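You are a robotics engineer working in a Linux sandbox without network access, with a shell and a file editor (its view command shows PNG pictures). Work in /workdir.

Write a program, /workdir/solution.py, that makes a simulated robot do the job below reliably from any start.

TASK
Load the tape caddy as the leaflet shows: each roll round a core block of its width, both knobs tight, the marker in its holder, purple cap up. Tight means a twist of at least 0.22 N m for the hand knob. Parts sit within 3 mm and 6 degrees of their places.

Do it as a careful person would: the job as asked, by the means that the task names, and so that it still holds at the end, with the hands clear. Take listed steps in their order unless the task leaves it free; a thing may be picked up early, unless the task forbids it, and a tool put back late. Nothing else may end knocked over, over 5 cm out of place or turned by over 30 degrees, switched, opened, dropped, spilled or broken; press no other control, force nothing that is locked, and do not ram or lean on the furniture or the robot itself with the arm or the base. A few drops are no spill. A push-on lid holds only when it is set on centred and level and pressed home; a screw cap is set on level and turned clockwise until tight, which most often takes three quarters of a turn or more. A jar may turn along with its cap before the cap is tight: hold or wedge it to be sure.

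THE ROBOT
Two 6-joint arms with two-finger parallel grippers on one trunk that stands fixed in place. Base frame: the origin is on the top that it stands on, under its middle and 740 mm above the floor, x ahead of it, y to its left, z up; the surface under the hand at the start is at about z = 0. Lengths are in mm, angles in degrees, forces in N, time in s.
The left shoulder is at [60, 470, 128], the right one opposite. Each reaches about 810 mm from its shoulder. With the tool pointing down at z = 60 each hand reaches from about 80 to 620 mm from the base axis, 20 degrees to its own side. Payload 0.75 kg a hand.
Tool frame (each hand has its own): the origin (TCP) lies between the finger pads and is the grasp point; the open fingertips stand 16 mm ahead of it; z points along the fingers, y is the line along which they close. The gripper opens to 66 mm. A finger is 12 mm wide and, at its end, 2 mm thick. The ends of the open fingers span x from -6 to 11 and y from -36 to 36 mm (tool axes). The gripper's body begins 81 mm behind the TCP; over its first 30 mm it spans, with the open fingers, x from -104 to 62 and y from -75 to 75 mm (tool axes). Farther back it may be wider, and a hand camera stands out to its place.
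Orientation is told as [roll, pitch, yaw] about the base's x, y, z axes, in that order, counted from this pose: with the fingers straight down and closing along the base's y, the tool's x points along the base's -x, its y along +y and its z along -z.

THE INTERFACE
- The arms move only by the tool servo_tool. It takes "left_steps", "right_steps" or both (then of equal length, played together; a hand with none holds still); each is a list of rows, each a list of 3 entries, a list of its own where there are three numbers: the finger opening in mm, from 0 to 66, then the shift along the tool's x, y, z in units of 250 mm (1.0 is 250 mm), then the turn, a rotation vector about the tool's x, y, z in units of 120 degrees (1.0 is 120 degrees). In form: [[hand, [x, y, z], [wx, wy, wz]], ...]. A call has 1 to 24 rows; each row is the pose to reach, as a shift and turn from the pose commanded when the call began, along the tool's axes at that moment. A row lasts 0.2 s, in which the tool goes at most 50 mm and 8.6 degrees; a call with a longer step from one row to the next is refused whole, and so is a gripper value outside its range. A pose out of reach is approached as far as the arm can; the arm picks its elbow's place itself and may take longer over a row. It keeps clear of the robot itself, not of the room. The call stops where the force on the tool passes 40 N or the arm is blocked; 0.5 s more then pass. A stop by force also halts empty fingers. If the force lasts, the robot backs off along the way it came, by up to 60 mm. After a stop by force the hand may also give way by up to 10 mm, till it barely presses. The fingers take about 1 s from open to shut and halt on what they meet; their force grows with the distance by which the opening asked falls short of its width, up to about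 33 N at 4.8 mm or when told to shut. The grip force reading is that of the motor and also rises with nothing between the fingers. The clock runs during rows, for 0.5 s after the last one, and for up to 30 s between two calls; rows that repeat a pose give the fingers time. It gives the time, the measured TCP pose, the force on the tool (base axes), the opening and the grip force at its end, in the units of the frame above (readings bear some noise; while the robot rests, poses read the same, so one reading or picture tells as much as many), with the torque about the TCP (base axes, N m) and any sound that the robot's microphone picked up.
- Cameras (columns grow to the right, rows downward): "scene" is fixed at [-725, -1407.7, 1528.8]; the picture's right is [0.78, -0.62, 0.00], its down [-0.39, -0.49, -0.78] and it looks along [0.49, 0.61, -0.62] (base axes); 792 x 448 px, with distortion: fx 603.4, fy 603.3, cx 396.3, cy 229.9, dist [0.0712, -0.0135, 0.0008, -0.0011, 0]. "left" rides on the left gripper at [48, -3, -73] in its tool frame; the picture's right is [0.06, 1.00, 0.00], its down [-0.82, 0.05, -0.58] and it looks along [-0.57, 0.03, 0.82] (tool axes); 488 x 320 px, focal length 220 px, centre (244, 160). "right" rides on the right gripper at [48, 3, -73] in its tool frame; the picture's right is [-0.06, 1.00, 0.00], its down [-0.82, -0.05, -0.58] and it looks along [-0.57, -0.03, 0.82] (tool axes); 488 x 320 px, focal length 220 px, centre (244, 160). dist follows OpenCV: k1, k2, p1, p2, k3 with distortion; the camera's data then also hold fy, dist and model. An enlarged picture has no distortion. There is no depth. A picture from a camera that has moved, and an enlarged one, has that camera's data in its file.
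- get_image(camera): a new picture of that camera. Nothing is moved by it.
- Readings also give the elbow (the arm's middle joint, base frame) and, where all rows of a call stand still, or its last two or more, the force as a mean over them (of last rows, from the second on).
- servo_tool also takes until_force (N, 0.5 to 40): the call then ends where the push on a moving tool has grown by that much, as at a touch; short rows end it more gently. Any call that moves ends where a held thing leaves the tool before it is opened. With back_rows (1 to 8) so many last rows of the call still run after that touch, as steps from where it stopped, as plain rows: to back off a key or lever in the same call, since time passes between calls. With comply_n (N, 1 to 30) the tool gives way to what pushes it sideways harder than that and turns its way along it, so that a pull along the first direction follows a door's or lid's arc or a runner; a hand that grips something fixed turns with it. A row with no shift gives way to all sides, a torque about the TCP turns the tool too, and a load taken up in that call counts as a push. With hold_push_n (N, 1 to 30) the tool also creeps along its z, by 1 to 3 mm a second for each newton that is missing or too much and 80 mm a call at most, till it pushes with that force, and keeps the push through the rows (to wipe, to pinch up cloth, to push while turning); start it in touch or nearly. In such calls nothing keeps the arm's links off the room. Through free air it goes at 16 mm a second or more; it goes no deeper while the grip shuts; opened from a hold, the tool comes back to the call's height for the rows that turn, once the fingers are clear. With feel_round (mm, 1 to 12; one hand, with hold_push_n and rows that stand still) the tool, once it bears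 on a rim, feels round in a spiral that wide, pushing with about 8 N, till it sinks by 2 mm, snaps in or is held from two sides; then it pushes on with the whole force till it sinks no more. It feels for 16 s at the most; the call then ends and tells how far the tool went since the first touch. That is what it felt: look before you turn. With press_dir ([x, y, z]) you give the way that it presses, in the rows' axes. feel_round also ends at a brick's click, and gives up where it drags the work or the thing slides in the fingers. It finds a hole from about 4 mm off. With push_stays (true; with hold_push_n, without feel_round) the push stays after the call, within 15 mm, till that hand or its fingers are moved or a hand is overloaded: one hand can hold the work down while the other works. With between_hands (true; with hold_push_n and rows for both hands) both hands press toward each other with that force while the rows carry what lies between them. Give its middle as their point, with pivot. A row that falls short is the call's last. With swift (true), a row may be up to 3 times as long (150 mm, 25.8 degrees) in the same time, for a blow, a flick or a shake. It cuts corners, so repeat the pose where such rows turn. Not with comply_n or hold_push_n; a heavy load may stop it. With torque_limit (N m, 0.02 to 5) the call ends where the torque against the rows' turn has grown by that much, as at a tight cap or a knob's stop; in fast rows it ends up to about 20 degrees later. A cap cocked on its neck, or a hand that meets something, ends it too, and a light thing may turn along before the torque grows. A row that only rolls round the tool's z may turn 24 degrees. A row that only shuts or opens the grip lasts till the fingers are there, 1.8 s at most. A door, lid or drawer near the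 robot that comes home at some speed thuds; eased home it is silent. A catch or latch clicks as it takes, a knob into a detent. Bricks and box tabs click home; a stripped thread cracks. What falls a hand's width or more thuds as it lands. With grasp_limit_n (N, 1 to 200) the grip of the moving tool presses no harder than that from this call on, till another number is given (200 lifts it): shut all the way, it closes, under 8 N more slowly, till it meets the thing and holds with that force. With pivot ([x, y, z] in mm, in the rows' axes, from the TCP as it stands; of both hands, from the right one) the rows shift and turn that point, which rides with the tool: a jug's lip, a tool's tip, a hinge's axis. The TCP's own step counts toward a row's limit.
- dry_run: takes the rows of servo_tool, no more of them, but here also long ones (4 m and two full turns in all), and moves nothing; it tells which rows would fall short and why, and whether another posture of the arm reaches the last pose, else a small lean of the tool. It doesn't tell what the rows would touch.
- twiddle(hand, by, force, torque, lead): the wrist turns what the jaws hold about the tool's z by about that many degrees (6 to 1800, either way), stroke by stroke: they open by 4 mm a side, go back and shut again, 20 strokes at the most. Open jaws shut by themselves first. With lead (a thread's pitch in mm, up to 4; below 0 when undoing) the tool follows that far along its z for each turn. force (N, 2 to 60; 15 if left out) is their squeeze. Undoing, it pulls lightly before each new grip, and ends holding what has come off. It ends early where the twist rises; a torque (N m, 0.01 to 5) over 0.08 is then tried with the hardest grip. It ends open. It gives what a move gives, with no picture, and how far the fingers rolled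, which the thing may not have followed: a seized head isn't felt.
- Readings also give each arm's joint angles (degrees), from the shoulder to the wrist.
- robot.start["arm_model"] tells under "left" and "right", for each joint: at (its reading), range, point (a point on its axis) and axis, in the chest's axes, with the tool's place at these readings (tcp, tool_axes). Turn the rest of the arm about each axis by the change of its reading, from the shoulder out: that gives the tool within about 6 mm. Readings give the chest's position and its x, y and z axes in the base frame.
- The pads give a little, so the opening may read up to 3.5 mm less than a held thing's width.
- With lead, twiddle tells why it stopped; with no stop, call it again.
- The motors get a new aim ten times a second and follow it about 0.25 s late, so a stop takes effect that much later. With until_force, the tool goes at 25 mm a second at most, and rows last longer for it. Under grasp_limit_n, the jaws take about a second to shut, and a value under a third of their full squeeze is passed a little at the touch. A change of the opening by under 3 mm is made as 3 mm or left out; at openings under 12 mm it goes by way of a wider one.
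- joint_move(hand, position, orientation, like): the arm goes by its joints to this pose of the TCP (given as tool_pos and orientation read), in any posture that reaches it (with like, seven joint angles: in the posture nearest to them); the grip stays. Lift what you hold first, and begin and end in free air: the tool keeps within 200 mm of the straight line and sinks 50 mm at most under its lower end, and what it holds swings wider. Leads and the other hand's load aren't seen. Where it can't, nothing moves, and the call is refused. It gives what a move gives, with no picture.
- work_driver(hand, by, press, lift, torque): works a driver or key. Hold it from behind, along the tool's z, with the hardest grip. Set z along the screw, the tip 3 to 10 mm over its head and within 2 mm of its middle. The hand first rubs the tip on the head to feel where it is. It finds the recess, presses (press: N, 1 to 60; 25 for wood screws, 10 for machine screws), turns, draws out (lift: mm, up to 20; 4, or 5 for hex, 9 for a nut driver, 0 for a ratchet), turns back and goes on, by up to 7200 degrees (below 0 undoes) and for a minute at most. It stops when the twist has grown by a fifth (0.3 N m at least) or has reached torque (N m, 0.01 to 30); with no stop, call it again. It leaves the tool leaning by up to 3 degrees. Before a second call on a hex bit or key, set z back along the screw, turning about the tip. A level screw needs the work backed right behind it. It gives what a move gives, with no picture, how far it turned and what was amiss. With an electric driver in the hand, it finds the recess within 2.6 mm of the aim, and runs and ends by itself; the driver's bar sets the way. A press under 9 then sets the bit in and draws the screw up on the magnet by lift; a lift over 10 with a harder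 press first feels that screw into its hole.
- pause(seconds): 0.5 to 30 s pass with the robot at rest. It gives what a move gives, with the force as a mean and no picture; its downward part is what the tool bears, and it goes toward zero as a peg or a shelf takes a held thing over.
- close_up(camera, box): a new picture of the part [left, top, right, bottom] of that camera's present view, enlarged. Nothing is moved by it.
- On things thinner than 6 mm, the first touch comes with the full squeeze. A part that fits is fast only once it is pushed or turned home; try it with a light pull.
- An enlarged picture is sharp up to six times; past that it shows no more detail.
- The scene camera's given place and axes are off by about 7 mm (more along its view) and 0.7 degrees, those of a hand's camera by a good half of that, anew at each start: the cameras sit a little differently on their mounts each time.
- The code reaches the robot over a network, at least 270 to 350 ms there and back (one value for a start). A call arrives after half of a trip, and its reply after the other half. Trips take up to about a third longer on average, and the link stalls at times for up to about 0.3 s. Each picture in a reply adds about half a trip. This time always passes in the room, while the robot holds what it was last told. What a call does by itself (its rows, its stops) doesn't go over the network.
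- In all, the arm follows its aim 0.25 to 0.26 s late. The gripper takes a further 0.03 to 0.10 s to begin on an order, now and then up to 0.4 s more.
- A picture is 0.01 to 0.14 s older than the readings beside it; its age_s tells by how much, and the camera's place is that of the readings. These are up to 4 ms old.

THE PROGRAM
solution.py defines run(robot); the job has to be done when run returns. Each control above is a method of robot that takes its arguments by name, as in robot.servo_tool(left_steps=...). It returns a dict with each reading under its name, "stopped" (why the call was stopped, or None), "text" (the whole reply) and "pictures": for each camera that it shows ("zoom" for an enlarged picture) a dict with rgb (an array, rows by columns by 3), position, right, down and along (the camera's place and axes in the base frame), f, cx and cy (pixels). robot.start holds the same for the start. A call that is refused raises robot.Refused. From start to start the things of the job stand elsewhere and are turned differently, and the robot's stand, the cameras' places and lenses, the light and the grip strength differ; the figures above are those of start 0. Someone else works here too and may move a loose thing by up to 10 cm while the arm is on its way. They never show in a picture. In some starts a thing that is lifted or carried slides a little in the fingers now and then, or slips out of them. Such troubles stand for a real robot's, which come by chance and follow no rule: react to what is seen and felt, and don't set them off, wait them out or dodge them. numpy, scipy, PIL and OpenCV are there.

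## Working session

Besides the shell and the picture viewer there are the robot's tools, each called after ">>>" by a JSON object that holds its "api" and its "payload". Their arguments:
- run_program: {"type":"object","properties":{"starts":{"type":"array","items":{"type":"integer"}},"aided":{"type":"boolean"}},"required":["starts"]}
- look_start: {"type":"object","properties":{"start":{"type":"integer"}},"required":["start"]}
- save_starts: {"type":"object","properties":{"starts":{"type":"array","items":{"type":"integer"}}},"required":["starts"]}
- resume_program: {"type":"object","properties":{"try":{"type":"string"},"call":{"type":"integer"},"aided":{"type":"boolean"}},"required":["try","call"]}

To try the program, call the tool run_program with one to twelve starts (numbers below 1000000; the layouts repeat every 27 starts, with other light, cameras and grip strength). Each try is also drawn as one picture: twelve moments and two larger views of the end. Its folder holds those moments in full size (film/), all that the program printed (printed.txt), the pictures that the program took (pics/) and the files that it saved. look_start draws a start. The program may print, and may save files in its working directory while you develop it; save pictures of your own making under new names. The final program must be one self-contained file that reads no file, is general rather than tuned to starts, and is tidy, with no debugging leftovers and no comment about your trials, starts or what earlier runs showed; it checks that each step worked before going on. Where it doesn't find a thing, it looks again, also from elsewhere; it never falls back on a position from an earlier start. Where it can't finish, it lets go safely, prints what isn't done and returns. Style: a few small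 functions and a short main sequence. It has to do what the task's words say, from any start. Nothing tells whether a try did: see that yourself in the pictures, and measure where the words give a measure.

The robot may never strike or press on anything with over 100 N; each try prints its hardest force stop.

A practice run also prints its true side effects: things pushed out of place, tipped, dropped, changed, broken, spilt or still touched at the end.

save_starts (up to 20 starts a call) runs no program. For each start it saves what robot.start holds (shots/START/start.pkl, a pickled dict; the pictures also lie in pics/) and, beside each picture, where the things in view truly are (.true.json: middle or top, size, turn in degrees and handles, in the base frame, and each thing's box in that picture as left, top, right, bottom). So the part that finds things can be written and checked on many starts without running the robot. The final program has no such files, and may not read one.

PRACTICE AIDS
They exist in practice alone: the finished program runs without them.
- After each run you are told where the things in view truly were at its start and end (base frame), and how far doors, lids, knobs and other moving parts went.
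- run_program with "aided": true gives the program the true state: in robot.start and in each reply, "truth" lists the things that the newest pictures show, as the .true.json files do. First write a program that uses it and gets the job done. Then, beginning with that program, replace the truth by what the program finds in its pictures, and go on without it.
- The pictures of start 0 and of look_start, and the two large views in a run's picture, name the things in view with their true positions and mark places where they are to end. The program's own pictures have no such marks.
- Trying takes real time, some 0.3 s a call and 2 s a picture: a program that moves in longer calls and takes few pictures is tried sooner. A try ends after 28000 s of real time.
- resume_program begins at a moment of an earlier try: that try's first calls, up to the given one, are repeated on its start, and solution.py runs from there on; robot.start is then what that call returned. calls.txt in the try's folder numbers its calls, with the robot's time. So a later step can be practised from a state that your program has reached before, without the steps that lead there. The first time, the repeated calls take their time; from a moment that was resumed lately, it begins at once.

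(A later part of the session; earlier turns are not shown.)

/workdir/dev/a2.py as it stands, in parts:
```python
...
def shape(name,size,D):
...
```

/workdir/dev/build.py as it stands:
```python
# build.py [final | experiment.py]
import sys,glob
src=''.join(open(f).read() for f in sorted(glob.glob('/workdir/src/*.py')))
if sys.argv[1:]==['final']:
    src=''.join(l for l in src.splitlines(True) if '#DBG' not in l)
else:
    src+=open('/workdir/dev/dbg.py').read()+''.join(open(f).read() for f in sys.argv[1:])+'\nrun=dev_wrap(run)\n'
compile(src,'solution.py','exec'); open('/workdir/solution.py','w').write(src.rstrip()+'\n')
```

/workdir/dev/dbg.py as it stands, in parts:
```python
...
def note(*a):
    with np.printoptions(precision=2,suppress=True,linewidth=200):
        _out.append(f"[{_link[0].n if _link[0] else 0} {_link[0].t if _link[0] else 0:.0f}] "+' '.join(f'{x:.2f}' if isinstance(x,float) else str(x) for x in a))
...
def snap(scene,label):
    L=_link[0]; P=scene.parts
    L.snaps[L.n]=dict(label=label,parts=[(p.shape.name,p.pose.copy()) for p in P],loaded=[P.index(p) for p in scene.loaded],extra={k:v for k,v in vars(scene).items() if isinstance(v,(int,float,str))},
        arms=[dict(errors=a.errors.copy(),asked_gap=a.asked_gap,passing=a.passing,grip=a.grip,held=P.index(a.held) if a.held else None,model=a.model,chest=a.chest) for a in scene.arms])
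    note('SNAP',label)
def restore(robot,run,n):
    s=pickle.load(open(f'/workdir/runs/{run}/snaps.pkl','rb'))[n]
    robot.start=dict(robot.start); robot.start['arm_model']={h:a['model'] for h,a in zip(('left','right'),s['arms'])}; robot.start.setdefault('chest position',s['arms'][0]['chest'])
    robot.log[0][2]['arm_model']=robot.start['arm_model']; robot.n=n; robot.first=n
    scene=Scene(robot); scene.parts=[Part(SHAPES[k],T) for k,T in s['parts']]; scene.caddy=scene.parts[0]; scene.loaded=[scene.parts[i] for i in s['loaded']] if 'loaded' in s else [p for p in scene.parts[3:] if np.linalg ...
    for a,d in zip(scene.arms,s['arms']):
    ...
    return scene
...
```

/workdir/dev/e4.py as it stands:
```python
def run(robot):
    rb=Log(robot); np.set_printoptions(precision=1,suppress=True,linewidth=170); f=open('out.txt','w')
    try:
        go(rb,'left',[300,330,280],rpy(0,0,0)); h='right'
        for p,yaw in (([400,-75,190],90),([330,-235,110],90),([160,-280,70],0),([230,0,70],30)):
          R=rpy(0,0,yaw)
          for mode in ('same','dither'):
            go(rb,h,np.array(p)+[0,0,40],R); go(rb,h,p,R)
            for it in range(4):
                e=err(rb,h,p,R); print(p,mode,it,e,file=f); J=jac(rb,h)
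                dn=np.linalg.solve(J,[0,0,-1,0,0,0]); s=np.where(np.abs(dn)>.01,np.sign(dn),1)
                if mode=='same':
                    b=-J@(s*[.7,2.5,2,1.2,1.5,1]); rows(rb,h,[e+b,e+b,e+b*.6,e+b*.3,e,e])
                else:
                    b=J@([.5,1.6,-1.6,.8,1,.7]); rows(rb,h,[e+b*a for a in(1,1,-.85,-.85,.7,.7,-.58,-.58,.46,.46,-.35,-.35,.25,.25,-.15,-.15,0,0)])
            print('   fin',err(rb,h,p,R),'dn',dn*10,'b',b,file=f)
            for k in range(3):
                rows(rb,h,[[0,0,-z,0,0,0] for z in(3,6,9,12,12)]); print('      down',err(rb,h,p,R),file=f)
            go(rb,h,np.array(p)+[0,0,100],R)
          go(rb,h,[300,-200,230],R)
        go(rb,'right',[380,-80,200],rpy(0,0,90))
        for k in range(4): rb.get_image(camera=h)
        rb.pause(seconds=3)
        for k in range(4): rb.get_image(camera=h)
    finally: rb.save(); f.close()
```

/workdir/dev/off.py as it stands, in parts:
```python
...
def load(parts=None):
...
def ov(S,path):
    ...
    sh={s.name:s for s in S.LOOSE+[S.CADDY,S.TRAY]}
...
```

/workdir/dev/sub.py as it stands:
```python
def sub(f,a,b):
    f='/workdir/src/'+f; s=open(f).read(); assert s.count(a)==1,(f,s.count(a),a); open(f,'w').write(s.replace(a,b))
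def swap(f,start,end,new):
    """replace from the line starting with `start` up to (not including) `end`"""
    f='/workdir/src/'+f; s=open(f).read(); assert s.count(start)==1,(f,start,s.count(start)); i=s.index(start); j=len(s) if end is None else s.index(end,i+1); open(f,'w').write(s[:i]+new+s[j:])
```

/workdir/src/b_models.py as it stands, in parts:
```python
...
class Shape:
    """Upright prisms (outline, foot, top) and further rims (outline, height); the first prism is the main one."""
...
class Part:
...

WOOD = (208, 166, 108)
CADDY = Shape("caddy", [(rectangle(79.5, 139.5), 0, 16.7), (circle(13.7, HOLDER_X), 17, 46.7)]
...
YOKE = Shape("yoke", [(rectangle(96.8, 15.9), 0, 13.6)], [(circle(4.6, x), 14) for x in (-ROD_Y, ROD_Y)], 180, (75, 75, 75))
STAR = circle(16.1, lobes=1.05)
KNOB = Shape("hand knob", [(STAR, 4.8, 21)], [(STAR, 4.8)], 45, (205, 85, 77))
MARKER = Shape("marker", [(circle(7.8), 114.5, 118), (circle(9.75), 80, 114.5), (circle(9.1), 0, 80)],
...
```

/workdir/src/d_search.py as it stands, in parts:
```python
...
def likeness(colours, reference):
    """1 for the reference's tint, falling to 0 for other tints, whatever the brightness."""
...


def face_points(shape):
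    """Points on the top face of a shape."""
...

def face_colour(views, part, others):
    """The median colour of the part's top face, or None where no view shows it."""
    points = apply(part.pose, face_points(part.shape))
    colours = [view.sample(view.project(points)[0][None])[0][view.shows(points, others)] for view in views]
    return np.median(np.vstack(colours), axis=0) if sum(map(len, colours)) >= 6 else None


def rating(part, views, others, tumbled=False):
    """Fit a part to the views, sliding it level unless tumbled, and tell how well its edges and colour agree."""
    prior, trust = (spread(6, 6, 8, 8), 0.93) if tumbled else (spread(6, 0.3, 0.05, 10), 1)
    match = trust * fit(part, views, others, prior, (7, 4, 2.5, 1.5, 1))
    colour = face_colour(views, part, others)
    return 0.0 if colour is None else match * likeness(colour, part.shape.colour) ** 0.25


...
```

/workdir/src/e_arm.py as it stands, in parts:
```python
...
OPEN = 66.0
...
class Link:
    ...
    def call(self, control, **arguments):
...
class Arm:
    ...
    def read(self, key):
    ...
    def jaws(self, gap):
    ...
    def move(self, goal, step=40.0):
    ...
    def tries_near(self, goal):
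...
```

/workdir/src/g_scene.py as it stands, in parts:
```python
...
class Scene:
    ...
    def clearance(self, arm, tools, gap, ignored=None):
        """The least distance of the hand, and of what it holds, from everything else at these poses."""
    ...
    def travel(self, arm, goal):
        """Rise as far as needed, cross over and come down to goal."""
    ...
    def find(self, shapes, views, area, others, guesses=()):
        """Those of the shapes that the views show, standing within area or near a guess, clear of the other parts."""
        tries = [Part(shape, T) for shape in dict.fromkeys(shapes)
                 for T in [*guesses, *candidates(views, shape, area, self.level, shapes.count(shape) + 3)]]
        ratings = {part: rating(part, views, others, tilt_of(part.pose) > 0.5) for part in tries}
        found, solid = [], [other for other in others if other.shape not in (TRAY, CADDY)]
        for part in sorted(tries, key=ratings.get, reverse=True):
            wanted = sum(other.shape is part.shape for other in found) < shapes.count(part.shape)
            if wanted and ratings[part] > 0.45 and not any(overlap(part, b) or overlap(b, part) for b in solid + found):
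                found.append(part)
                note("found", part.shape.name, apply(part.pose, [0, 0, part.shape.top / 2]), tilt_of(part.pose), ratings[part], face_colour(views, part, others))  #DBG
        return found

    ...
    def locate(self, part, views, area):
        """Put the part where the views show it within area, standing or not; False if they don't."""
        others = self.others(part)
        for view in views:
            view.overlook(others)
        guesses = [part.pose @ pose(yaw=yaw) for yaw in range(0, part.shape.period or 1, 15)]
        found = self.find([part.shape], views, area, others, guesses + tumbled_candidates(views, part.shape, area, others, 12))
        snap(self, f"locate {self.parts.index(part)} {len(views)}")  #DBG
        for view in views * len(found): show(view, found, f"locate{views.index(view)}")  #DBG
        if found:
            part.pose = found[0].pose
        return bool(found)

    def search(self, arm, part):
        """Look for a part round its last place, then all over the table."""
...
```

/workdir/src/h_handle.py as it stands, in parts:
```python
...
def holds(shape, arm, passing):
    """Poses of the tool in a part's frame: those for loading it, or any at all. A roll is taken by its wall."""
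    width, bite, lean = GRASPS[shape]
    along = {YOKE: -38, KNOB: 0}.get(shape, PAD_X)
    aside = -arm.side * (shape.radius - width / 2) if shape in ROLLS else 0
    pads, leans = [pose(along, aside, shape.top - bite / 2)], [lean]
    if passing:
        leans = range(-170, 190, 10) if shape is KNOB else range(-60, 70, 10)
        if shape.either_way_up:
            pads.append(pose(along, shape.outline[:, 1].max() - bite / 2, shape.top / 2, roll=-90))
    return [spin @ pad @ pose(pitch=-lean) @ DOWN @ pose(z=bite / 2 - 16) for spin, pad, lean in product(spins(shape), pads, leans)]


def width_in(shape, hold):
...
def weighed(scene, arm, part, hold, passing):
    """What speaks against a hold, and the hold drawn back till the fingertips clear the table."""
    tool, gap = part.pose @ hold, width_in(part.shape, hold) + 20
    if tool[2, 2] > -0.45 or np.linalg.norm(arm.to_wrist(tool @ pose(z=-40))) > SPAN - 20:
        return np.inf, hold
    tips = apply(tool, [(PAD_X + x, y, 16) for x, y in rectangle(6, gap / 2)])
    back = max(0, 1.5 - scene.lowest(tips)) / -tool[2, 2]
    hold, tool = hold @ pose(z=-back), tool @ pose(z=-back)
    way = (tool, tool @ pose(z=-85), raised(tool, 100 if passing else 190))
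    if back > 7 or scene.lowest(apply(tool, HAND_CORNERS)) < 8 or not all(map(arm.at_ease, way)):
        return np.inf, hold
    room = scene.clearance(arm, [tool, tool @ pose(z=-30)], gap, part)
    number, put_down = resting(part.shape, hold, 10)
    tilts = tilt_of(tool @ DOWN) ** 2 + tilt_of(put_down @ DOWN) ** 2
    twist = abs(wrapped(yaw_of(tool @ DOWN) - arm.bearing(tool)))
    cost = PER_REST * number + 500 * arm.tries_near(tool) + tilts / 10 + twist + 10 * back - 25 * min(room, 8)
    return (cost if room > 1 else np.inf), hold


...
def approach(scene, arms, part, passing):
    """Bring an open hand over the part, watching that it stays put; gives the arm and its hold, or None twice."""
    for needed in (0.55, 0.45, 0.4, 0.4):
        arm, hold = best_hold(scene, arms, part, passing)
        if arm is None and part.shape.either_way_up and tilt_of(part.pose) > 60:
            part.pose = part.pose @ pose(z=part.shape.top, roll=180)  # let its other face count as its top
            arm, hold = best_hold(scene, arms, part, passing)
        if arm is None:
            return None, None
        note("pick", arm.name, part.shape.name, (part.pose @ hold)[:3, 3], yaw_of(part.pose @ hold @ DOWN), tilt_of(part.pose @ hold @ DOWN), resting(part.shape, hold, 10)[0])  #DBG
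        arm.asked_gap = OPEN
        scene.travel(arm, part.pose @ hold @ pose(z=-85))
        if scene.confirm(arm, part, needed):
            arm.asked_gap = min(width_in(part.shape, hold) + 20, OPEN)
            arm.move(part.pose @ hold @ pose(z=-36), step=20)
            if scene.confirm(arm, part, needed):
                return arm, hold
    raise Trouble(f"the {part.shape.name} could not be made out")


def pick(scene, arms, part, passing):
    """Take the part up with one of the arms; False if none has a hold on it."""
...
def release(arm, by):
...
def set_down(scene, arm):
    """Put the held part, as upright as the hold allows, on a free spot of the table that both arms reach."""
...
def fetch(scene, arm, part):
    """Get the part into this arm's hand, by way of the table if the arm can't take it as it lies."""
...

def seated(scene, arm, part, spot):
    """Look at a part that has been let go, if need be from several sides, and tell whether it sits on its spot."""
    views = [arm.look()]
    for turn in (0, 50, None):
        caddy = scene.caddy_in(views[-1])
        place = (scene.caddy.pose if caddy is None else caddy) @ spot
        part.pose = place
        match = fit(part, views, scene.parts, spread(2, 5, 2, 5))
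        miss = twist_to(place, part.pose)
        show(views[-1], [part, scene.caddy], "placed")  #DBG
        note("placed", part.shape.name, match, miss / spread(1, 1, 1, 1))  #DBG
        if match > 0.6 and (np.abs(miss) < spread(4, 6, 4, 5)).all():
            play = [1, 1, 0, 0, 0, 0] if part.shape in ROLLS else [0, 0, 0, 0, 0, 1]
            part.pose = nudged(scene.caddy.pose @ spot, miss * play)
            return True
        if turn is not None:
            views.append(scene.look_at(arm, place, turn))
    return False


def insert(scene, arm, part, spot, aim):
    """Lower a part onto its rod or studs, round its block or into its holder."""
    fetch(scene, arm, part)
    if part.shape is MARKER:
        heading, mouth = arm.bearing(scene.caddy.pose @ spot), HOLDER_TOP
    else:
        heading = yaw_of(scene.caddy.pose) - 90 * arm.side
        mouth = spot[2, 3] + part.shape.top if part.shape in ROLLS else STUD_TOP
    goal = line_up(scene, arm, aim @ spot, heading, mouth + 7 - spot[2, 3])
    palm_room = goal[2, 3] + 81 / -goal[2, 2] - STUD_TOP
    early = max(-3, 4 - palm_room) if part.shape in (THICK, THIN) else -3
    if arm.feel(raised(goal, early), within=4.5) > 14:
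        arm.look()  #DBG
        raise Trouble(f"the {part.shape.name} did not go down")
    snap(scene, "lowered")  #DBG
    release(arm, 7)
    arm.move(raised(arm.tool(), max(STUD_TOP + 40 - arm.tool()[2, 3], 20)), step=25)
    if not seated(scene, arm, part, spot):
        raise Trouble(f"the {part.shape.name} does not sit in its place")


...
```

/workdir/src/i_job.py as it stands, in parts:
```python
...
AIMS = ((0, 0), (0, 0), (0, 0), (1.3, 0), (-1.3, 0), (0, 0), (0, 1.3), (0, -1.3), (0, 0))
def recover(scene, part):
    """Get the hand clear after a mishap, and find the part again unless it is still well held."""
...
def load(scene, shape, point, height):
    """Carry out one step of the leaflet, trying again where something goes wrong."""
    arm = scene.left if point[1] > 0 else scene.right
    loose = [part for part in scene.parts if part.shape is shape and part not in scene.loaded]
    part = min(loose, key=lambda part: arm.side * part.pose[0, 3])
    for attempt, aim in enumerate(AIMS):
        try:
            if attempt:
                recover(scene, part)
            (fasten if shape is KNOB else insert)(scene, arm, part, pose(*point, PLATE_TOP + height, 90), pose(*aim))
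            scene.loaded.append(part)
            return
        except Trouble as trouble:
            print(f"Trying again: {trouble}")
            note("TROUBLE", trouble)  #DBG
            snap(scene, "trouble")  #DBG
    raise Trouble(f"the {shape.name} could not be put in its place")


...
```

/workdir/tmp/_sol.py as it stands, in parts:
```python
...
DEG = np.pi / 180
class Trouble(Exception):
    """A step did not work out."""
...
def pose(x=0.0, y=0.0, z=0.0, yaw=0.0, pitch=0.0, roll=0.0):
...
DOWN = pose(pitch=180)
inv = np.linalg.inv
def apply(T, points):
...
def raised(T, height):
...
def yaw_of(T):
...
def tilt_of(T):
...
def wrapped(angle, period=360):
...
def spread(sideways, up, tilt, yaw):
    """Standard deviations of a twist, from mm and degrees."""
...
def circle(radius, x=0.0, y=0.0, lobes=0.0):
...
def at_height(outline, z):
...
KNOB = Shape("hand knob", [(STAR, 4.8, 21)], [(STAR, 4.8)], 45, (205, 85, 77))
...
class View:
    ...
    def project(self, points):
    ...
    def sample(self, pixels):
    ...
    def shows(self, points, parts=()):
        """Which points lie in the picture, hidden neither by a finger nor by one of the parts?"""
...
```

```bash
cd /workdir/dev && python3 - <<'EOF'
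from sub import *
sub('h_handle.py', '''    return (cost if room > 1 else np.inf), hold
''','''    return (cost if room > 1 and arm.tries_near(tool) < 2 else np.inf), hold
''')
sub('h_handle.py','''def seated(scene, arm, part, spot):
''','''def sits_at(part, place):
    T, period = inv(place) @ part.pose, part.shape.period
    return (np.abs([*T[:3, 3], tilt_of(T), wrapped(yaw_of(T), period) if period else 0]) < [4, 4, 6, 4, 5]).all()


def seated(scene, arm, part, spot):
''')
sub('h_handle.py','''        if match > 0.6 and (np.abs(miss) < spread(4, 6, 4, 5)).all():
''','''        if match > 0.6 and sits_at(part, place):
''')
sub('h_handle.py','''    """Lower a part onto its rod or studs, round its block or into its holder."""
    fetch(scene, arm, part)
''','''    """Lower a part onto its rod or studs, round its block or into its holder."""
    if sits_at(part, scene.caddy.pose @ spot) and seated(scene, arm, part, spot):
        return
    fetch(scene, arm, part)
''')
sub('h_handle.py','within=4.5) > 14:','within=4.5) > 10:')
sub('i_job.py','''    for attempt, aim in enumerate(AIMS):
''','''    scene.left.tried, scene.right.tried = [], []
    for attempt, aim in enumerate(AIMS):
''')
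EOF
grep -h "placed" ../runs/029_*/out.txt ../runs/030_*/out.txt ../runs/031_*/out.txt | sed -E 's/^\[[0-9 ]*\] placed //; s/[][]//g' | awk '{n=NF; name=$1; m=$(n-6); x=$(n-5); y=$(n-4); z=$(n-3); t=sqrt($(n-2)^2+$(n-1)^2); w=$n; r=sqrt(x*x+y*y); c[name]++; if(!(name in mm)||m<mm[name])mm[name]=m; if(r>R[name])R[name]=r; if(z>Z[name])Z[name]=z; if(z<z0[name])z0[name]=z; if(t>T[name])T[name]=t; if(w<0)w=-w; if(w>W[name])W[name]=w} END{for(k in c)print k,c[k],"minmatch",mm[k],"xy",R[k],"z",z0[k],Z[k],"tilt",T[k],"yaw",W[k]}'
```

```text
orange 12 minmatch 0.93 xy 1.49201 z -0.11 0.71 tilt 1.47003 yaw 
yoke 12 minmatch 0.88 xy 1.56237 z -0.43 0.28 tilt 0.866833 yaw 0.98
red 12 minmatch 0.95 xy 1.71234 z -0.39 0.63 tilt 0.447772 yaw 
yellow 12 minmatch 0.92 xy 1.59079 z -0.11 0.62 tilt 0.610983 yaw 
marker 12 minmatch 0.74 xy 1.86067 z  4.5 tilt 0.89202 yaw 
thin 25 minmatch 0.79 xy 1.51648 z -0.08 2.63 tilt 0.64405 yaw 2.55
thick 40 minmatch 0.83 xy 1.35823 z -1.21 2.26 tilt 0.771622 yaw 1.15
green 13 minmatch 0.90 xy 2.5801 z -1.16  tilt 0.91351 yaw 
blue 13 minmatch 0.93 xy 1.76045 z -0.22 0.42 tilt 1.45344 yaw 
```

```bash
cd /workdir/dev && python3 - <<'EOF'
from sub import *
sub('h_handle.py','''    return (np.abs([*T[:3, 3], tilt_of(T), wrapped(yaw_of(T), period) if period else 0]) < [4, 4, 6, 4, 5]).all()
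''','''    turn = wrapped(yaw_of(T), period) if period else 0
    return np.hypot(*T[:2, 3]) < 3 and abs(T[2, 3]) < 6 and tilt_of(T) < 4 and abs(turn) < 5
''')
sub('h_handle.py','''            arm.asked_gap = min(width_in(part.shape, hold) + 20, OPEN)
''','''            width = width_in(part.shape, hold)
            roomy = scene.clearance(arm, [part.pose @ hold], width + 20, part) > 5
            arm.asked_gap = min(width + (20 if roomy else 12), OPEN)
''')
EOF
grep -n "SNAP step 0" ../runs/034_start40/out.txt; grep -n "def truth_of" -A4 *.py | head; 
cat > e20.py <<'EOF'
# put a knob upside down, then see whether the program rights it
def truth_of(arm,name):
    r=arm.link.call('get_image',camera='scene')
    return [(t['centre'],t['tilt']) for t in r.get('truth',[]) if 'knob' in t['name']]
def lay(scene,arm,part,lean,pitch,roll,z,at):
    global holds
    old=holds
    holds=lambda shape,a,passing:[h for h in old(shape,a,True) if abs(h[2,1])<.5 and abs(wrapped(np.arctan2(-h[2,0],-h[2,2])/DEG-lean))<3]
    try: ok=pick(scene,[arm],part,True)
    finally: holds=old
    if not ok: raise Trouble('lay: no hold')
    goal=pose(*at[:2],z,at[2])@pose(pitch=pitch,roll=roll)@DOWN
    scene.travel(arm,raised(goal,50)); arm.move(goal,step=15); arm.jaws(66); release(arm,0)
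def run(robot):
    scene=restore(robot,'034_start40',N0); L,R=scene.arms
    part=sorted([p for p in scene.parts if p.shape is KNOB],key=lambda p:p.pose[0,3])[1]
    lay(scene,R,part,40,45,0,28,(215,-120,60)); scene.search(R,part); note('truth',truth_of(R,''),tilt_of(part.pose))
    if tilt_of(part.pose)>60:
        part.pose=part.pose@pose(z=25.8,roll=180)
        pick(scene,scene.arms,part,True); set_down(scene,[a for a in scene.arms if a.held][0]); note('truth',truth_of(R,''))
    snap(scene,'flipped')
    scene.search(R,part); note('believed',tilt_of(part.pose),part.pose[:3,3])
    for k in range(3):
        try: fetch(scene,R,part); break
        except Trouble as t: note('TROUBLE',t); recover(scene,part)
    note('truth',truth_of(R,''))
EOF
```

```text
18:[63 96] SNAP step 0
e13.py:1:def truth_of(arm,name):
e13.py-2-    r=arm.link.robot.log[-1][2]
e13.py-3-    return [(t['centre'],t.get('tilt')) for t in r.get('truth',[]) if name.split()[0] in t['name']]
```

```bash
cd /workdir && echo "N0=63" >> dev/e20.py && python3 dev/build.py dev/e20.py
```

```text
(no output)
```

>>> {"api": "resume_program", "payload": {"try": "034_start40", "call": 63, "aided": true}}

```text
start 40: the program ran to its end; ended at 273 s after 105 calls; force stops 0; side effects: caddy knob is still touched; picture: runs/035_start40/film.png
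truly, at the start (base frame, mm): caddy base middle [391.0, 0.0, 72.0], turned -91.0 degrees; thick core block middle [242.0, -235.0, 31.0], turned -90.0 degrees; blue court tape middle [256.0, 242.0, 31.0], turned -87.0 degrees; thin core block middle [446.0, -235.0, 19.0], turned -90.0 degrees; green court tape middle [307.0, 365.0, 19.0], turned -87.0 degrees; thick core block middle [310.0, -235.0, 31.0], turned -90.0 degrees; red court tape middle [440.0, 372.0, 31.0], turned -87.0 degrees; thick core block middle [514.0, -235.0, 31.0], turned -90.0 degrees; orange court tape middle [486.0, 254.0, 31.0], turned -87.0 degrees; thin core block middle [378.0, -235.0, 19.0], turned -90.0 degrees; yellow court tape middle [371.0, 248.0, 19.0], turned -87.0 degrees; carrying yoke middle [348.0, -318.0, 13.0], turned 0.0 degrees; chalk marker middle [508.0, -380.0, 65.0], turned -90.0 degrees; hand knob middle [137.0, -335.0, 11.0], turned 165.0 degrees; hand knob middle [283.0, -473.0, 11.0], turned -153.0 degrees; parts tray middle [378.0, -300.0, 13.0], turned -90.0 degrees
truly, at the end (base frame, mm): caddy base middle [391.0, 0.0, 72.0], turned -91.0 degrees; thick core block middle [242.0, -235.0, 31.0], turned -90.0 degrees; blue court tape middle [256.0, 242.0, 31.0], turned -87.0 degrees; thin core block middle [446.0, -235.0, 19.0], turned -90.0 degrees; green court tape middle [307.0, 365.0, 19.0], turned -87.0 degrees; thick core block middle [310.0, -235.0, 31.0], turned -90.0 degrees; red court tape middle [440.0, 372.0, 31.0], turned -87.0 degrees; thick core block middle [514.0, -235.0, 31.0], turned -90.0 degrees; orange court tape middle [486.0, 254.0, 31.0], turned -87.0 degrees; thin core block middle [378.0, -235.0, 19.0], turned -90.0 degrees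; yellow court tape middle [371.0, 248.0, 19.0], turned -87.0 degrees; carrying yoke middle [348.0, -318.0, 13.0], turned 0.0 degrees; chalk marker middle [508.0, -380.0, 65.0], turned -90.0 degrees; hand knob middle [137.0, -335.0, 11.0], turned 165.0 degrees; hand knob middle [176.0, 0.0, 43.0], turned -53.0 degrees; parts tray middle [368.0, 308.0, 8.0], turned -87.0 degrees
```

```bash
cd /workdir && cut -c1-170 runs/035_start40/out.txt | sed -E 's/ +/ /g' | grep -v -E "cand|feel|confirm|gap" ; ls runs/035_start40/ov/*locate*.jpg
```

```text
[65 96] pick right hand knob [ 282.33 -475.88 20.83] 49.72 40.00 0
[74 112] regard hand knob 0.86 [-0.62 -0.42 0.04 0.25 -0.72 -0.44] 30.60
[91 145] found hand knob [ 216.26 -137.97 14.11] 91.05 0.75 [136.75 63.76 43.76]
[91 145] SNAP locate 11 4
[92 145] truth [([137.0, -335.0, 11.0], 0), ([208.0, -140.0, 16.0], 90)] 91.05
[94 145] pick right hand knob [ 216.7 -139.54 22.83] 13.93 13.81 1
[103 165] regard hand knob 0.80 [-0.16 0.64 -0.25 1.75 1. -0.92] 31.70
[107 165] set_down right [190.9 -85.8 23.74] 90.00 9.31 90.00
[113 178] truth [([137.0, -335.0, 11.0], 0), ([189.0, -89.0, 16.0], 90)]
[113 178] SNAP flipped
[122 196] found hand knob [191.77 -87.82 14.77] 89.79 0.74 [145.29 57.57 50.99]
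[122 196] SNAP locate 11 4
[122 196] believed 89.79 [191.7 -98.32 14.73]
[124 196] pick right hand knob [188.53 -76.14 23.99] 73.79 43.70 0
[136 224] found hand knob [191.91 -87.71 13.41] 89.74 0.76 [149.82 60.7 53.2 ]
[136 224] SNAP locate 11 4
[138 224] pick right hand knob [191.04 -78.45 20.27] 82.60 40.42 0
[147 242] regard hand knob 0.89 [-0.83 -2.42 1.11 -1.24 -0.09 -1.4 ] 32.00
[148 242] set_down right [181.21 -5.98 20.98] 140.00 49.91 0.00
[156 255] pick right hand knob [175.35 1.95 23. ] 97.27 0.00 0
[167 272] regard hand knob 0.86 [-0.27 -1.46 2.15 -0.62 -0.13 -0.59] 30.60
[168 272] truth [([137.0, -335.0, 11.0], 0), ([176.0, 0.0, 43.0], 0)]
[168 272] max elbow y 461.10
runs/035_start40/ov/0091_locate0.jpg
runs/035_start40/ov/0091_locate1.jpg
runs/035_start40/ov/0091_locate2.jpg
runs/035_start40/ov/0091_locate3.jpg
runs/035_start40/ov/0122_locate0.jpg
runs/035_start40/ov/0122_locate1.jpg
runs/035_start40/ov/0122_locate2.jpg
runs/035_start40/ov/0122_locate3.jpg
runs/035_start40/ov/0136_locate0.jpg
runs/035_start40/ov/0136_locate1.jpg
runs/035_start40/ov/0136_locate2.jpg
runs/035_start40/ov/0136_locate3.jpg
```

```bash
cd /workdir && cat dev/off.py; python3 - <<'EOF'
import pickle,numpy as np,cv2
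tiles=[]
for f in ['0091_locate0','0091_locate1','0091_locate2','0091_locate3','0122_locate0','0122_locate1','0122_locate2','0122_locate3']:
    d=pickle.load(open(f'runs/035_start40/ov/{f}.pkl','rb'))
    T=d['parts'][0][1]; c=np.linalg.inv(d['camera'])@T@[0,0,12,1]; u=(d['centre']+d['focal']*c[:2]/c[2]).astype(int)
    im=d['image'][max(u[1]-25,0):u[1]+25,max(u[0]-25,0):u[0]+25,::-1]; tiles.append(cv2.resize(im,(250,250),interpolation=cv2.INTER_CUBIC))
cv2.imwrite('tmp/m.png',np.vstack([np.hstack(tiles[:4]),np.hstack(tiles[4:])]))
EOF
ls runs/035_start40/ov/ | grep jpg | tr '\n' ' '
```

```text
# offline helpers: rebuild Views from logged runs
import sys,os,glob,json,pickle,types
import numpy as np, cv2
sys.path.insert(0,'/workdir/dev'); from mont import mont
np.set_printoptions(precision=2,suppress=True,linewidth=190)
def load(parts=None):
    m=types.ModuleType('sol'); src=''.join(open(f).read() for f in sorted(glob.glob('/workdir/src/*.py')))
    m.note=lambda *a:None; open('/workdir/tmp/_sol.py','w').write(src); exec(compile(src,'/workdir/tmp/_sol.py','exec'),m.__dict__); return m
def loadpic(path):
    d=json.load(open(path[:-4]+'.json')); d={k:(np.array(v) if isinstance(v,list) else v) for k,v in d.items()}
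    d['rgb']=cv2.imread(path)[:,:,::-1].copy(); return d
class Fake:
    def __init__(s,start): s.start=start; s.last=start; s.Refused=Exception
def views(S,run):
    log=pickle.load(open(run+'/log.pkl','rb')); fs=[f for f in sorted(glob.glob(run+'/pics/*.png'),key=lambda f:int(os.path.basename(f).split('_')[0])) if '/000_' not in f]
    link=S.Link(Fake(log[0][2])); arms={h:S.Arm(link,h) for h in('left','right')}; out=[];k=0
    for i,(n,kw,r) in enumerate(log):
        if 'left_tool_pos' in r: link.state=r
        if n in('get_image','close_up'):
            if kw['camera']!='scene':
                v=S.View(arms[kw['camera']],loadpic(fs[k])); v.file=fs[k]; v.i=i; v.truth=r.get('truth'); out.append(v)
            k+=1
    return log,arms,out
def draw(S,v,parts,k=2,col=(0,255,0),fingers=False):
    im=cv2.resize(np.clip(v.image[:,:,::-1],0,255).astype(np.uint8),None,fx=k,fy=k,interpolation=cv2.INTER_CUBIC)
    for p in parts:
        X=v.edges(p,parts)[0]
        for u in v.project(X)[0]: cv2.circle(im,(int((u[0]+.5)*k),int((u[1]+.5)*k)),1,col,-1)
    if fingers:
        for s in(-1,1):
            for xs in(-1,1):
                for ys in(0,1):
                    u=v.project(S.apply(v.tool,[(xs*h,s*(v.gap/2+ys*t),z) for z,h,t in S.FINGER]))[0]
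                    cv2.polylines(im,[np.clip((u+.5)*k,-3000,3000).astype(np.int32)],False,(0,255,255),1)
    return im
def ov(S,path):
    d=pickle.load(open(path,'rb')); v=S.View.__new__(S.View); vars(v).update(d); v.image=d['image'].astype(np.float32); v.blind=np.zeros(v.image.shape[:2],np.uint8); v.lifted=None
    sh={s.name:s for s in S.LOOSE+[S.CADDY,S.TRAY]}
    return v,[S.Part(sh[n],T) for n,T in d['parts']]
0067_confirm.jpg 0069_confirm.jpg 0074_regard.jpg 0091_locate0.jpg 0091_locate1.jpg 0091_locate2.jpg 0091_locate3.jpg 0096_confirm.jpg 0098_confirm.jpg 0103_regard.jpg 0122_locate0.jpg 0122_locate1.jpg 0122_locate2.jpg 0122_locate3.jpg 0126_confirm.jpg 0128_confirm.jpg 0136_locate0.jpg 0136_locate1.jpg 0136_locate2.jpg 0136_locate3.jpg 0140_confirm.jpg 0142_confirm.jpg 0147_regard.jpg 0160_confirm.jpg 0162_confirm.jpg 0167_regard.jpg 
```

View /workdir/tmp/m.png

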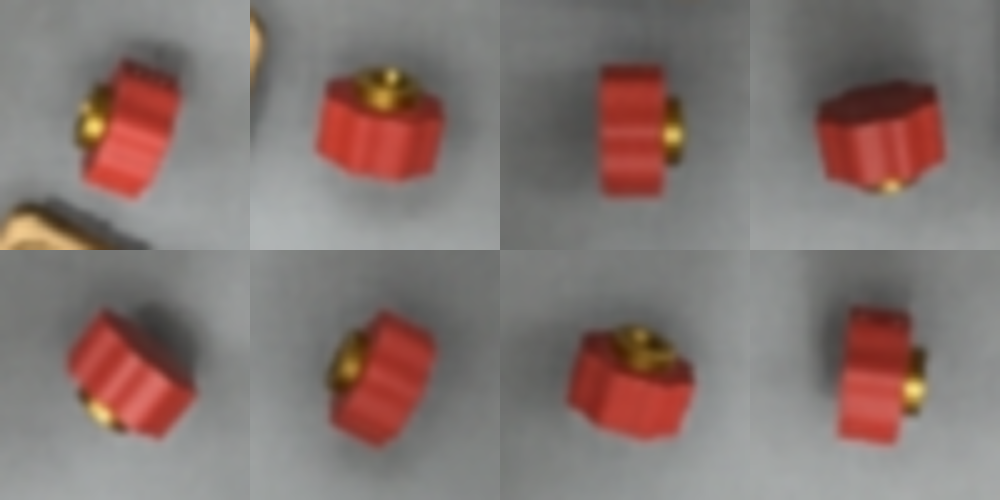

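```bash
cd /workdir/dev && python3 - <<'EOF'
from sub import *
swap('d_search.py','def face_colour(','def rating(','''def colour_at(views, points, others):
    """The median colour at these points, or None where no view shows them."""
    colours = [view.sample(view.project(points)[0][None])[0][view.shows(points, others)] for view in views]
    return np.median(np.vstack(colours), axis=0) if sum(map(len, colours)) >= 6 else None


def knob_pose(views, T, others):
    """T, or T with the knob turned over: the middle of its top is red, that of its underside brass."""
    def redness(where):
        colour = colour_at(views, apply(where, at_height(circle(6), KNOB.top)), others + [Part(KNOB, where)])
        note("  redness", colour)  #DBG
        return 0 if colour is None else likeness(colour, KNOB.colour) - likeness(colour, BRASS)

    return max(T, T @ pose(z=KNOB.top + HUB_HEIGHT, roll=180), key=redness)


''')
sub('d_search.py','colour = face_colour(views, part, others)','colour = colour_at(views, apply(part.pose, face_points(part.shape)), others)')
sub('g_scene.py',', ratings[part], face_colour(views, part, others))',', ratings[part])')
sub('g_scene.py','''            part.pose = found[0].pose
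''','''            part.pose = knob_pose(views, found[0].pose, others) if part.shape is KNOB else found[0].pose
''')
sub('b_models.py','WOOD = (208, 166, 108)','WOOD, BRASS = (208, 166, 108), (170, 125, 40)')
sub('b_models.py','''STAR = circle(16.1, lobes=1.05)
KNOB = Shape("hand knob", [(STAR, 4.8, 21)], [(STAR, 4.8)], 45, (205, 85, 77))''','''STAR, HUB_HEIGHT = circle(16.1, lobes=1.05), 4.8
KNOB = Shape("hand knob", [(STAR, HUB_HEIGHT, 21)], [(STAR, HUB_HEIGHT)], 45, (205, 85, 77))''')
EOF
cat > d44.py <<'EOF'
from off import *
S=load(); S.note=lambda *a: print('   ',*a)
for stem in sorted({f[:-5] for f in glob.glob('/workdir/runs/03[15]*/ov/*_locate?.pkl')}):
    vs=[ov(S,f) for f in sorted(glob.glob(stem+'?.pkl'))]; part=vs[0][1][0]
    if part.shape is not S.KNOB: continue
    T=S.knob_pose([v for v,_ in vs],part.pose,[]); print(stem[-35:],round(S.tilt_of(part.pose)),'kept' if T is part.pose else 'FLIPPED')
EOF
python3 d44.py
```

```text
      redness [201.59  93.88  83.91]
      redness None
dir/runs/031_start13/ov/0634_locate 0 kept
      redness [226.36 111.09  99.38]
      redness None
dir/runs/031_start13/ov/0798_locate 0 kept
      redness [252.75 112.28  92.6 ]
      redness None
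dir/runs/031_start37/ov/0518_locate 0 kept
      redness [254.   112.48  92.93]
      redness None
dir/runs/031_start37/ov/0641_locate 0 kept
      redness [132.66  66.74  32.47]
      redness [96.61 48.17 43.51]
dir/runs/035_start40/ov/0091_locate 91 FLIPPED
      redness [102.32  50.43  46.46]
      redness [107.36  58.28  22.77]
dir/runs/035_start40/ov/0122_locate 90 kept
      redness [100.77  51.33  45.98]
      redness [122.61  68.04  28.46]
dir/runs/035_start40/ov/0136_locate 90 kept
```

```bash
cd /workdir && sed -i 's/(170, 125, 40)/(170, 108, 36)/' src/b_models.py && python3 - <<'EOF'
s=open('dev/e20.py').read()
a=s.index("    if tilt_of(part.pose)>60:"); b=s.index("    snap(scene,'flipped')")
s=s[:a]+'''    global knob_pose
    good=knob_pose; flip=pose(z=25.8,roll=180)
    knob_pose=lambda v,T,o: good(v,T,o)@flip
    part.pose=part.pose@flip
    for k in range(4):
        if tilt_of(part.pose)<30: break
        pick(scene,scene.arms,part,True); set_down(scene,[a for a in scene.arms if a.held][0]); note('truth',truth_of(R,''))
    knob_pose=good
'''+s[b:]
s=s.replace("    for k in range(3):\n        try: fetch","    for k in range(4):\n        try: fetch")
open('dev/e20.py','w').write(s)
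EOF
python3 dev/build.py dev/e20.py
```

```text
(no output)
```

>>> {"api": "resume_program", "payload": {"try": "034_start40", "call": 63, "aided": true}}

```text
start 40: the program ran to its end; ended at 467 s after 239 calls; force stops 0; side effects: caddy knob is still touched; picture: runs/036_start40/film.png
truly, at the start (base frame, mm): caddy base middle [391.0, 0.0, 72.0], turned -91.0 degrees; thick core block middle [242.0, -235.0, 31.0], turned -90.0 degrees; blue court tape middle [256.0, 242.0, 31.0], turned -87.0 degrees; thin core block middle [446.0, -235.0, 19.0], turned -90.0 degrees; green court tape middle [307.0, 365.0, 19.0], turned -87.0 degrees; thick core block middle [310.0, -235.0, 31.0], turned -90.0 degrees; red court tape middle [440.0, 372.0, 31.0], turned -87.0 degrees; thick core block middle [514.0, -235.0, 31.0], turned -90.0 degrees; orange court tape middle [486.0, 254.0, 31.0], turned -87.0 degrees; thin core block middle [378.0, -235.0, 19.0], turned -90.0 degrees; yellow court tape middle [371.0, 248.0, 19.0], turned -87.0 degrees; carrying yoke middle [348.0, -318.0, 13.0], turned 0.0 degrees; chalk marker middle [508.0, -380.0, 65.0], turned -90.0 degrees; hand knob middle [137.0, -335.0, 11.0], turned 165.0 degrees; hand knob middle [283.0, -473.0, 11.0], turned -153.0 degrees; parts tray middle [378.0, -300.0, 13.0], turned -90.0 degrees
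truly, at the end (base frame, mm): caddy base middle [391.0, 0.0, 72.0], turned -91.0 degrees; thick core block middle [242.0, -235.0, 31.0], turned -90.0 degrees; blue court tape middle [256.0, 242.0, 31.0], turned -87.0 degrees; thin core block middle [446.0, -235.0, 19.0], turned -90.0 degrees; green court tape middle [307.0, 365.0, 19.0], turned -87.0 degrees; thick core block middle [310.0, -235.0, 31.0], turned -90.0 degrees; red court tape middle [440.0, 372.0, 31.0], turned -87.0 degrees; thick core block middle [514.0, -235.0, 31.0], turned -90.0 degrees; orange court tape middle [486.0, 254.0, 31.0], turned -87.0 degrees; thin core block middle [378.0, -235.0, 19.0], turned -90.0 degrees; yellow court tape middle [371.0, 248.0, 19.0], turned -87.0 degrees; carrying yoke middle [348.0, -318.0, 13.0], turned 0.0 degrees; chalk marker middle [508.0, -380.0, 65.0], turned -90.0 degrees; hand knob middle [137.0, -335.0, 11.0], turned 165.0 degrees; hand knob middle [170.0, 0.0, 43.0], turned -17.0 degrees; parts tray middle [368.0, 308.0, 8.0], turned -87.0 degrees
```

```bash
cd /workdir && cut -c1-170 runs/036_start40/out.txt | sed -E 's/ +/ /g' | grep -v -E "cand|feel|gap|SNAP loc" 
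```

```text
[65 96] pick right hand knob [ 282.33 -475.88 20.83] 49.72 40.00 0
[67 102] confirm hand knob 0.84 [ 0.44 3.04 -0.17 0. -0. 0.82]
[69 104] confirm hand knob 0.86 [-0.39 -0.34 -0.1 0. -0. -0.2 ]
[74 112] regard hand knob 0.85 [-0.64 -0.49 0.31 0.04 -0.97 -0.11] 30.60
[91 144] found hand knob [ 210.81 -130.37 13.81] 90.57 0.76
[91 144] redness [99.25 54.58 50.33]
[91 144] redness [100.38 60.29 17.28]
[92 144] truth [([137.0, -335.0, 11.0], 0), ([208.0, -131.0, 16.0], 90)] 90.57
[94 144] pick right hand knob [ 210.4 -128.49 22.7 ] 58.31 8.57 1
[96 153] confirm hand knob 0.75 [ 1.21 -0.9 -0.04 0. -0. 0.02]
[98 155] confirm hand knob 0.72 [ 0.23 -0.33 -0.12 0.01 -0. -0.77]
[103 163] regard hand knob 0.86 [ 0.88 -1.97 -0.66 -2.51 0.96 1.86] 31.30
[108 163] set_down right [187.78 85.03 23.47] 90.00 2.71 90.00
[115 177] truth [([137.0, -335.0, 11.0], 0), ([183.0, 89.0, 16.0], 90)]
[119 183] pick left hand knob [188.19 83.36 22.6 ] -91.65 40.00 0
[121 187] confirm hand knob 0.76 [-2.27 0.3 -0.12 0. 0. 3.12]
[123 189] confirm hand knob 0.83 [-0.73 0.44 -0.27 0.01 0. 0.17]
[128 197] regard hand knob 0.89 [ 0.45 1.8 0.87 -0.31 3.07 1.34] 30.60
[129 197] set_down left [196.69 -2.16 18.76] 10.00 53.14 0.00
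[142 210] set_down left [186.32 92.25 18.76] 60.00 53.14 0.00
[150 226] truth [([137.0, -335.0, 11.0], 0), ([186.0, 100.0, 11.0], 180)]
[150 226] SNAP flipped
[160 247] found hand knob [188.84 100.94 7.29] 177.60 0.85
[160 247] redness None
[160 247] redness [125.97 78.34 26.86]
[160 247] believed 177.60 [188.6 100.58 17.78]
[163 255] pick left hand knob [188.58 100.56 18.41] -74.26 2.40 3
[165 258] confirm hand knob 0.75 [-0.31 -1.78 0.16 -0. 0. 1.87]
[167 260] confirm hand knob 0.91 [-0.08 -0.41 0.32 -0. 0. -0.89]
[173 270] regard hand knob 0.92 [ 0.35 3.07 -1.85 0.99 -2.31 0.78] 30.60
[174 270] set_down left [203.35 2.75 20.33] -90.00 3.14 180.00
[186 287] pick right hand knob [204.62 -1.31 17.5 ] 89.30 0.00 3
[188 292] confirm hand knob 0.83 [-0.48 1.48 -0.19 0. -0. -0.08]
[190 294] confirm hand knob 0.84 [ 0.28 -0.07 -0.32 0. -0. -0.64]
[195 302] regard hand knob 0.91 [-1. -5.9 1.91 -0.09 1.07 0.91] 30.60
[196 302] set_down right [204.86 -3.27 17.49] 90.00 1.26 180.00
[207 319] pick left hand knob [204.81 0.58 17.5 ] -45.09 0.00 3
[209 323] confirm hand knob 0.85 [ 0.34 -0.55 -0.1 -0. -0. -0.24]
[211 325] confirm hand knob 0.83 [-0.1 -0.06 -0.08 -0. -0. -0.32]
[217 335] regard hand knob 0.83 [-0.41 2.03 0.53 -0.26 -0.37 0.71] 30.60
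[218 335] set_down left [193.91 53.61 19.41] -90.00 1.06 180.00
[226 348] pick left hand knob [190.09 45. 16.01] -135.64 40.00 1
[229 353] confirm hand knob 0.86 [ 1.61 -0.23 -0.04 0. -0. -0.23]
[231 355] confirm hand knob 0.91 [-0.6 -0.16 0.12 0. -0. -0.2 ]
[237 364] regard hand knob 0.91 [ 0.6 2.52 -1.3 0.35 -0.57 1.63] 30.60
[239 364] set_down left [170.29 -2.44 22.31] -140.00 49.35 90.00
[247 377] pick left hand knob [160. -13.26 22.74] -142.50 40.00 0
[251 385] confirm hand knob 0.85 [ 5.23 -2.28 -0.03 0. -0. 1.49]
[253 386] confirm hand knob 0.85 [ 0.14 0.26 -0.06 0. -0. -0.16]
[257 392] TROUBLE the fingers did not get down to the hand knob
[269 412] found hand knob [171.06 -7.08 13.23] 92.06 0.74
[269 412] redness [162.64 82.82 73.38]
[269 412] redness [128.31 81.22 30.7 ]
[272 418] pick right hand knob [163.49 -12.88 19.78] -140.13 42.09 0
[275 426] confirm hand knob 0.91 [ 0.3 1.86 0.02 -0.01 0.01 0.27]
[277 428] confirm hand knob 0.88 [-0.38 -0.02 -0.01 -0.01 0.01 -0.07]
[282 436] regard hand knob 0.91 [-0.99 -1.4 0.92 0.19 -2.4 -0.24] 30.60
[283 436] set_down right [180.53 -4.83 19.51] 140.00 47.74 0.00
[290 449] pick right hand knob [172.52 0.45 23. ] 96.11 0.00 0
[294 456] confirm hand knob 0.82 [ 1.69 -1.39 -0.21 0. -0. -0.59]
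[296 458] confirm hand knob 0.85 [ 0.3 0.01 -0.31 0. -0. 0.41]
[301 466] regard hand knob 0.86 [-1.93 0.35 1.23 0.3 -0.58 0.25] 30.60
[302 466] truth [([137.0, -335.0, 11.0], 0), ([170.0, 0.0, 43.0], 0)]
[302 466] max elbow y 493.90
```

```bash
cd /workdir/dev && python3 - <<'EOF'
from sub import *
sub('h_handle.py','leans = range(-170, 190, 10) if shape is KNOB else range(-60, 70, 10)','leans = np.arange(-180, 180, 7.5) if shape is KNOB else np.arange(-60, 61, 7.5)')
EOF
cd .. && cp -r src bak/src_v8 && python3 dev/build.py dev/e17.py
```

```text
(no output)
```

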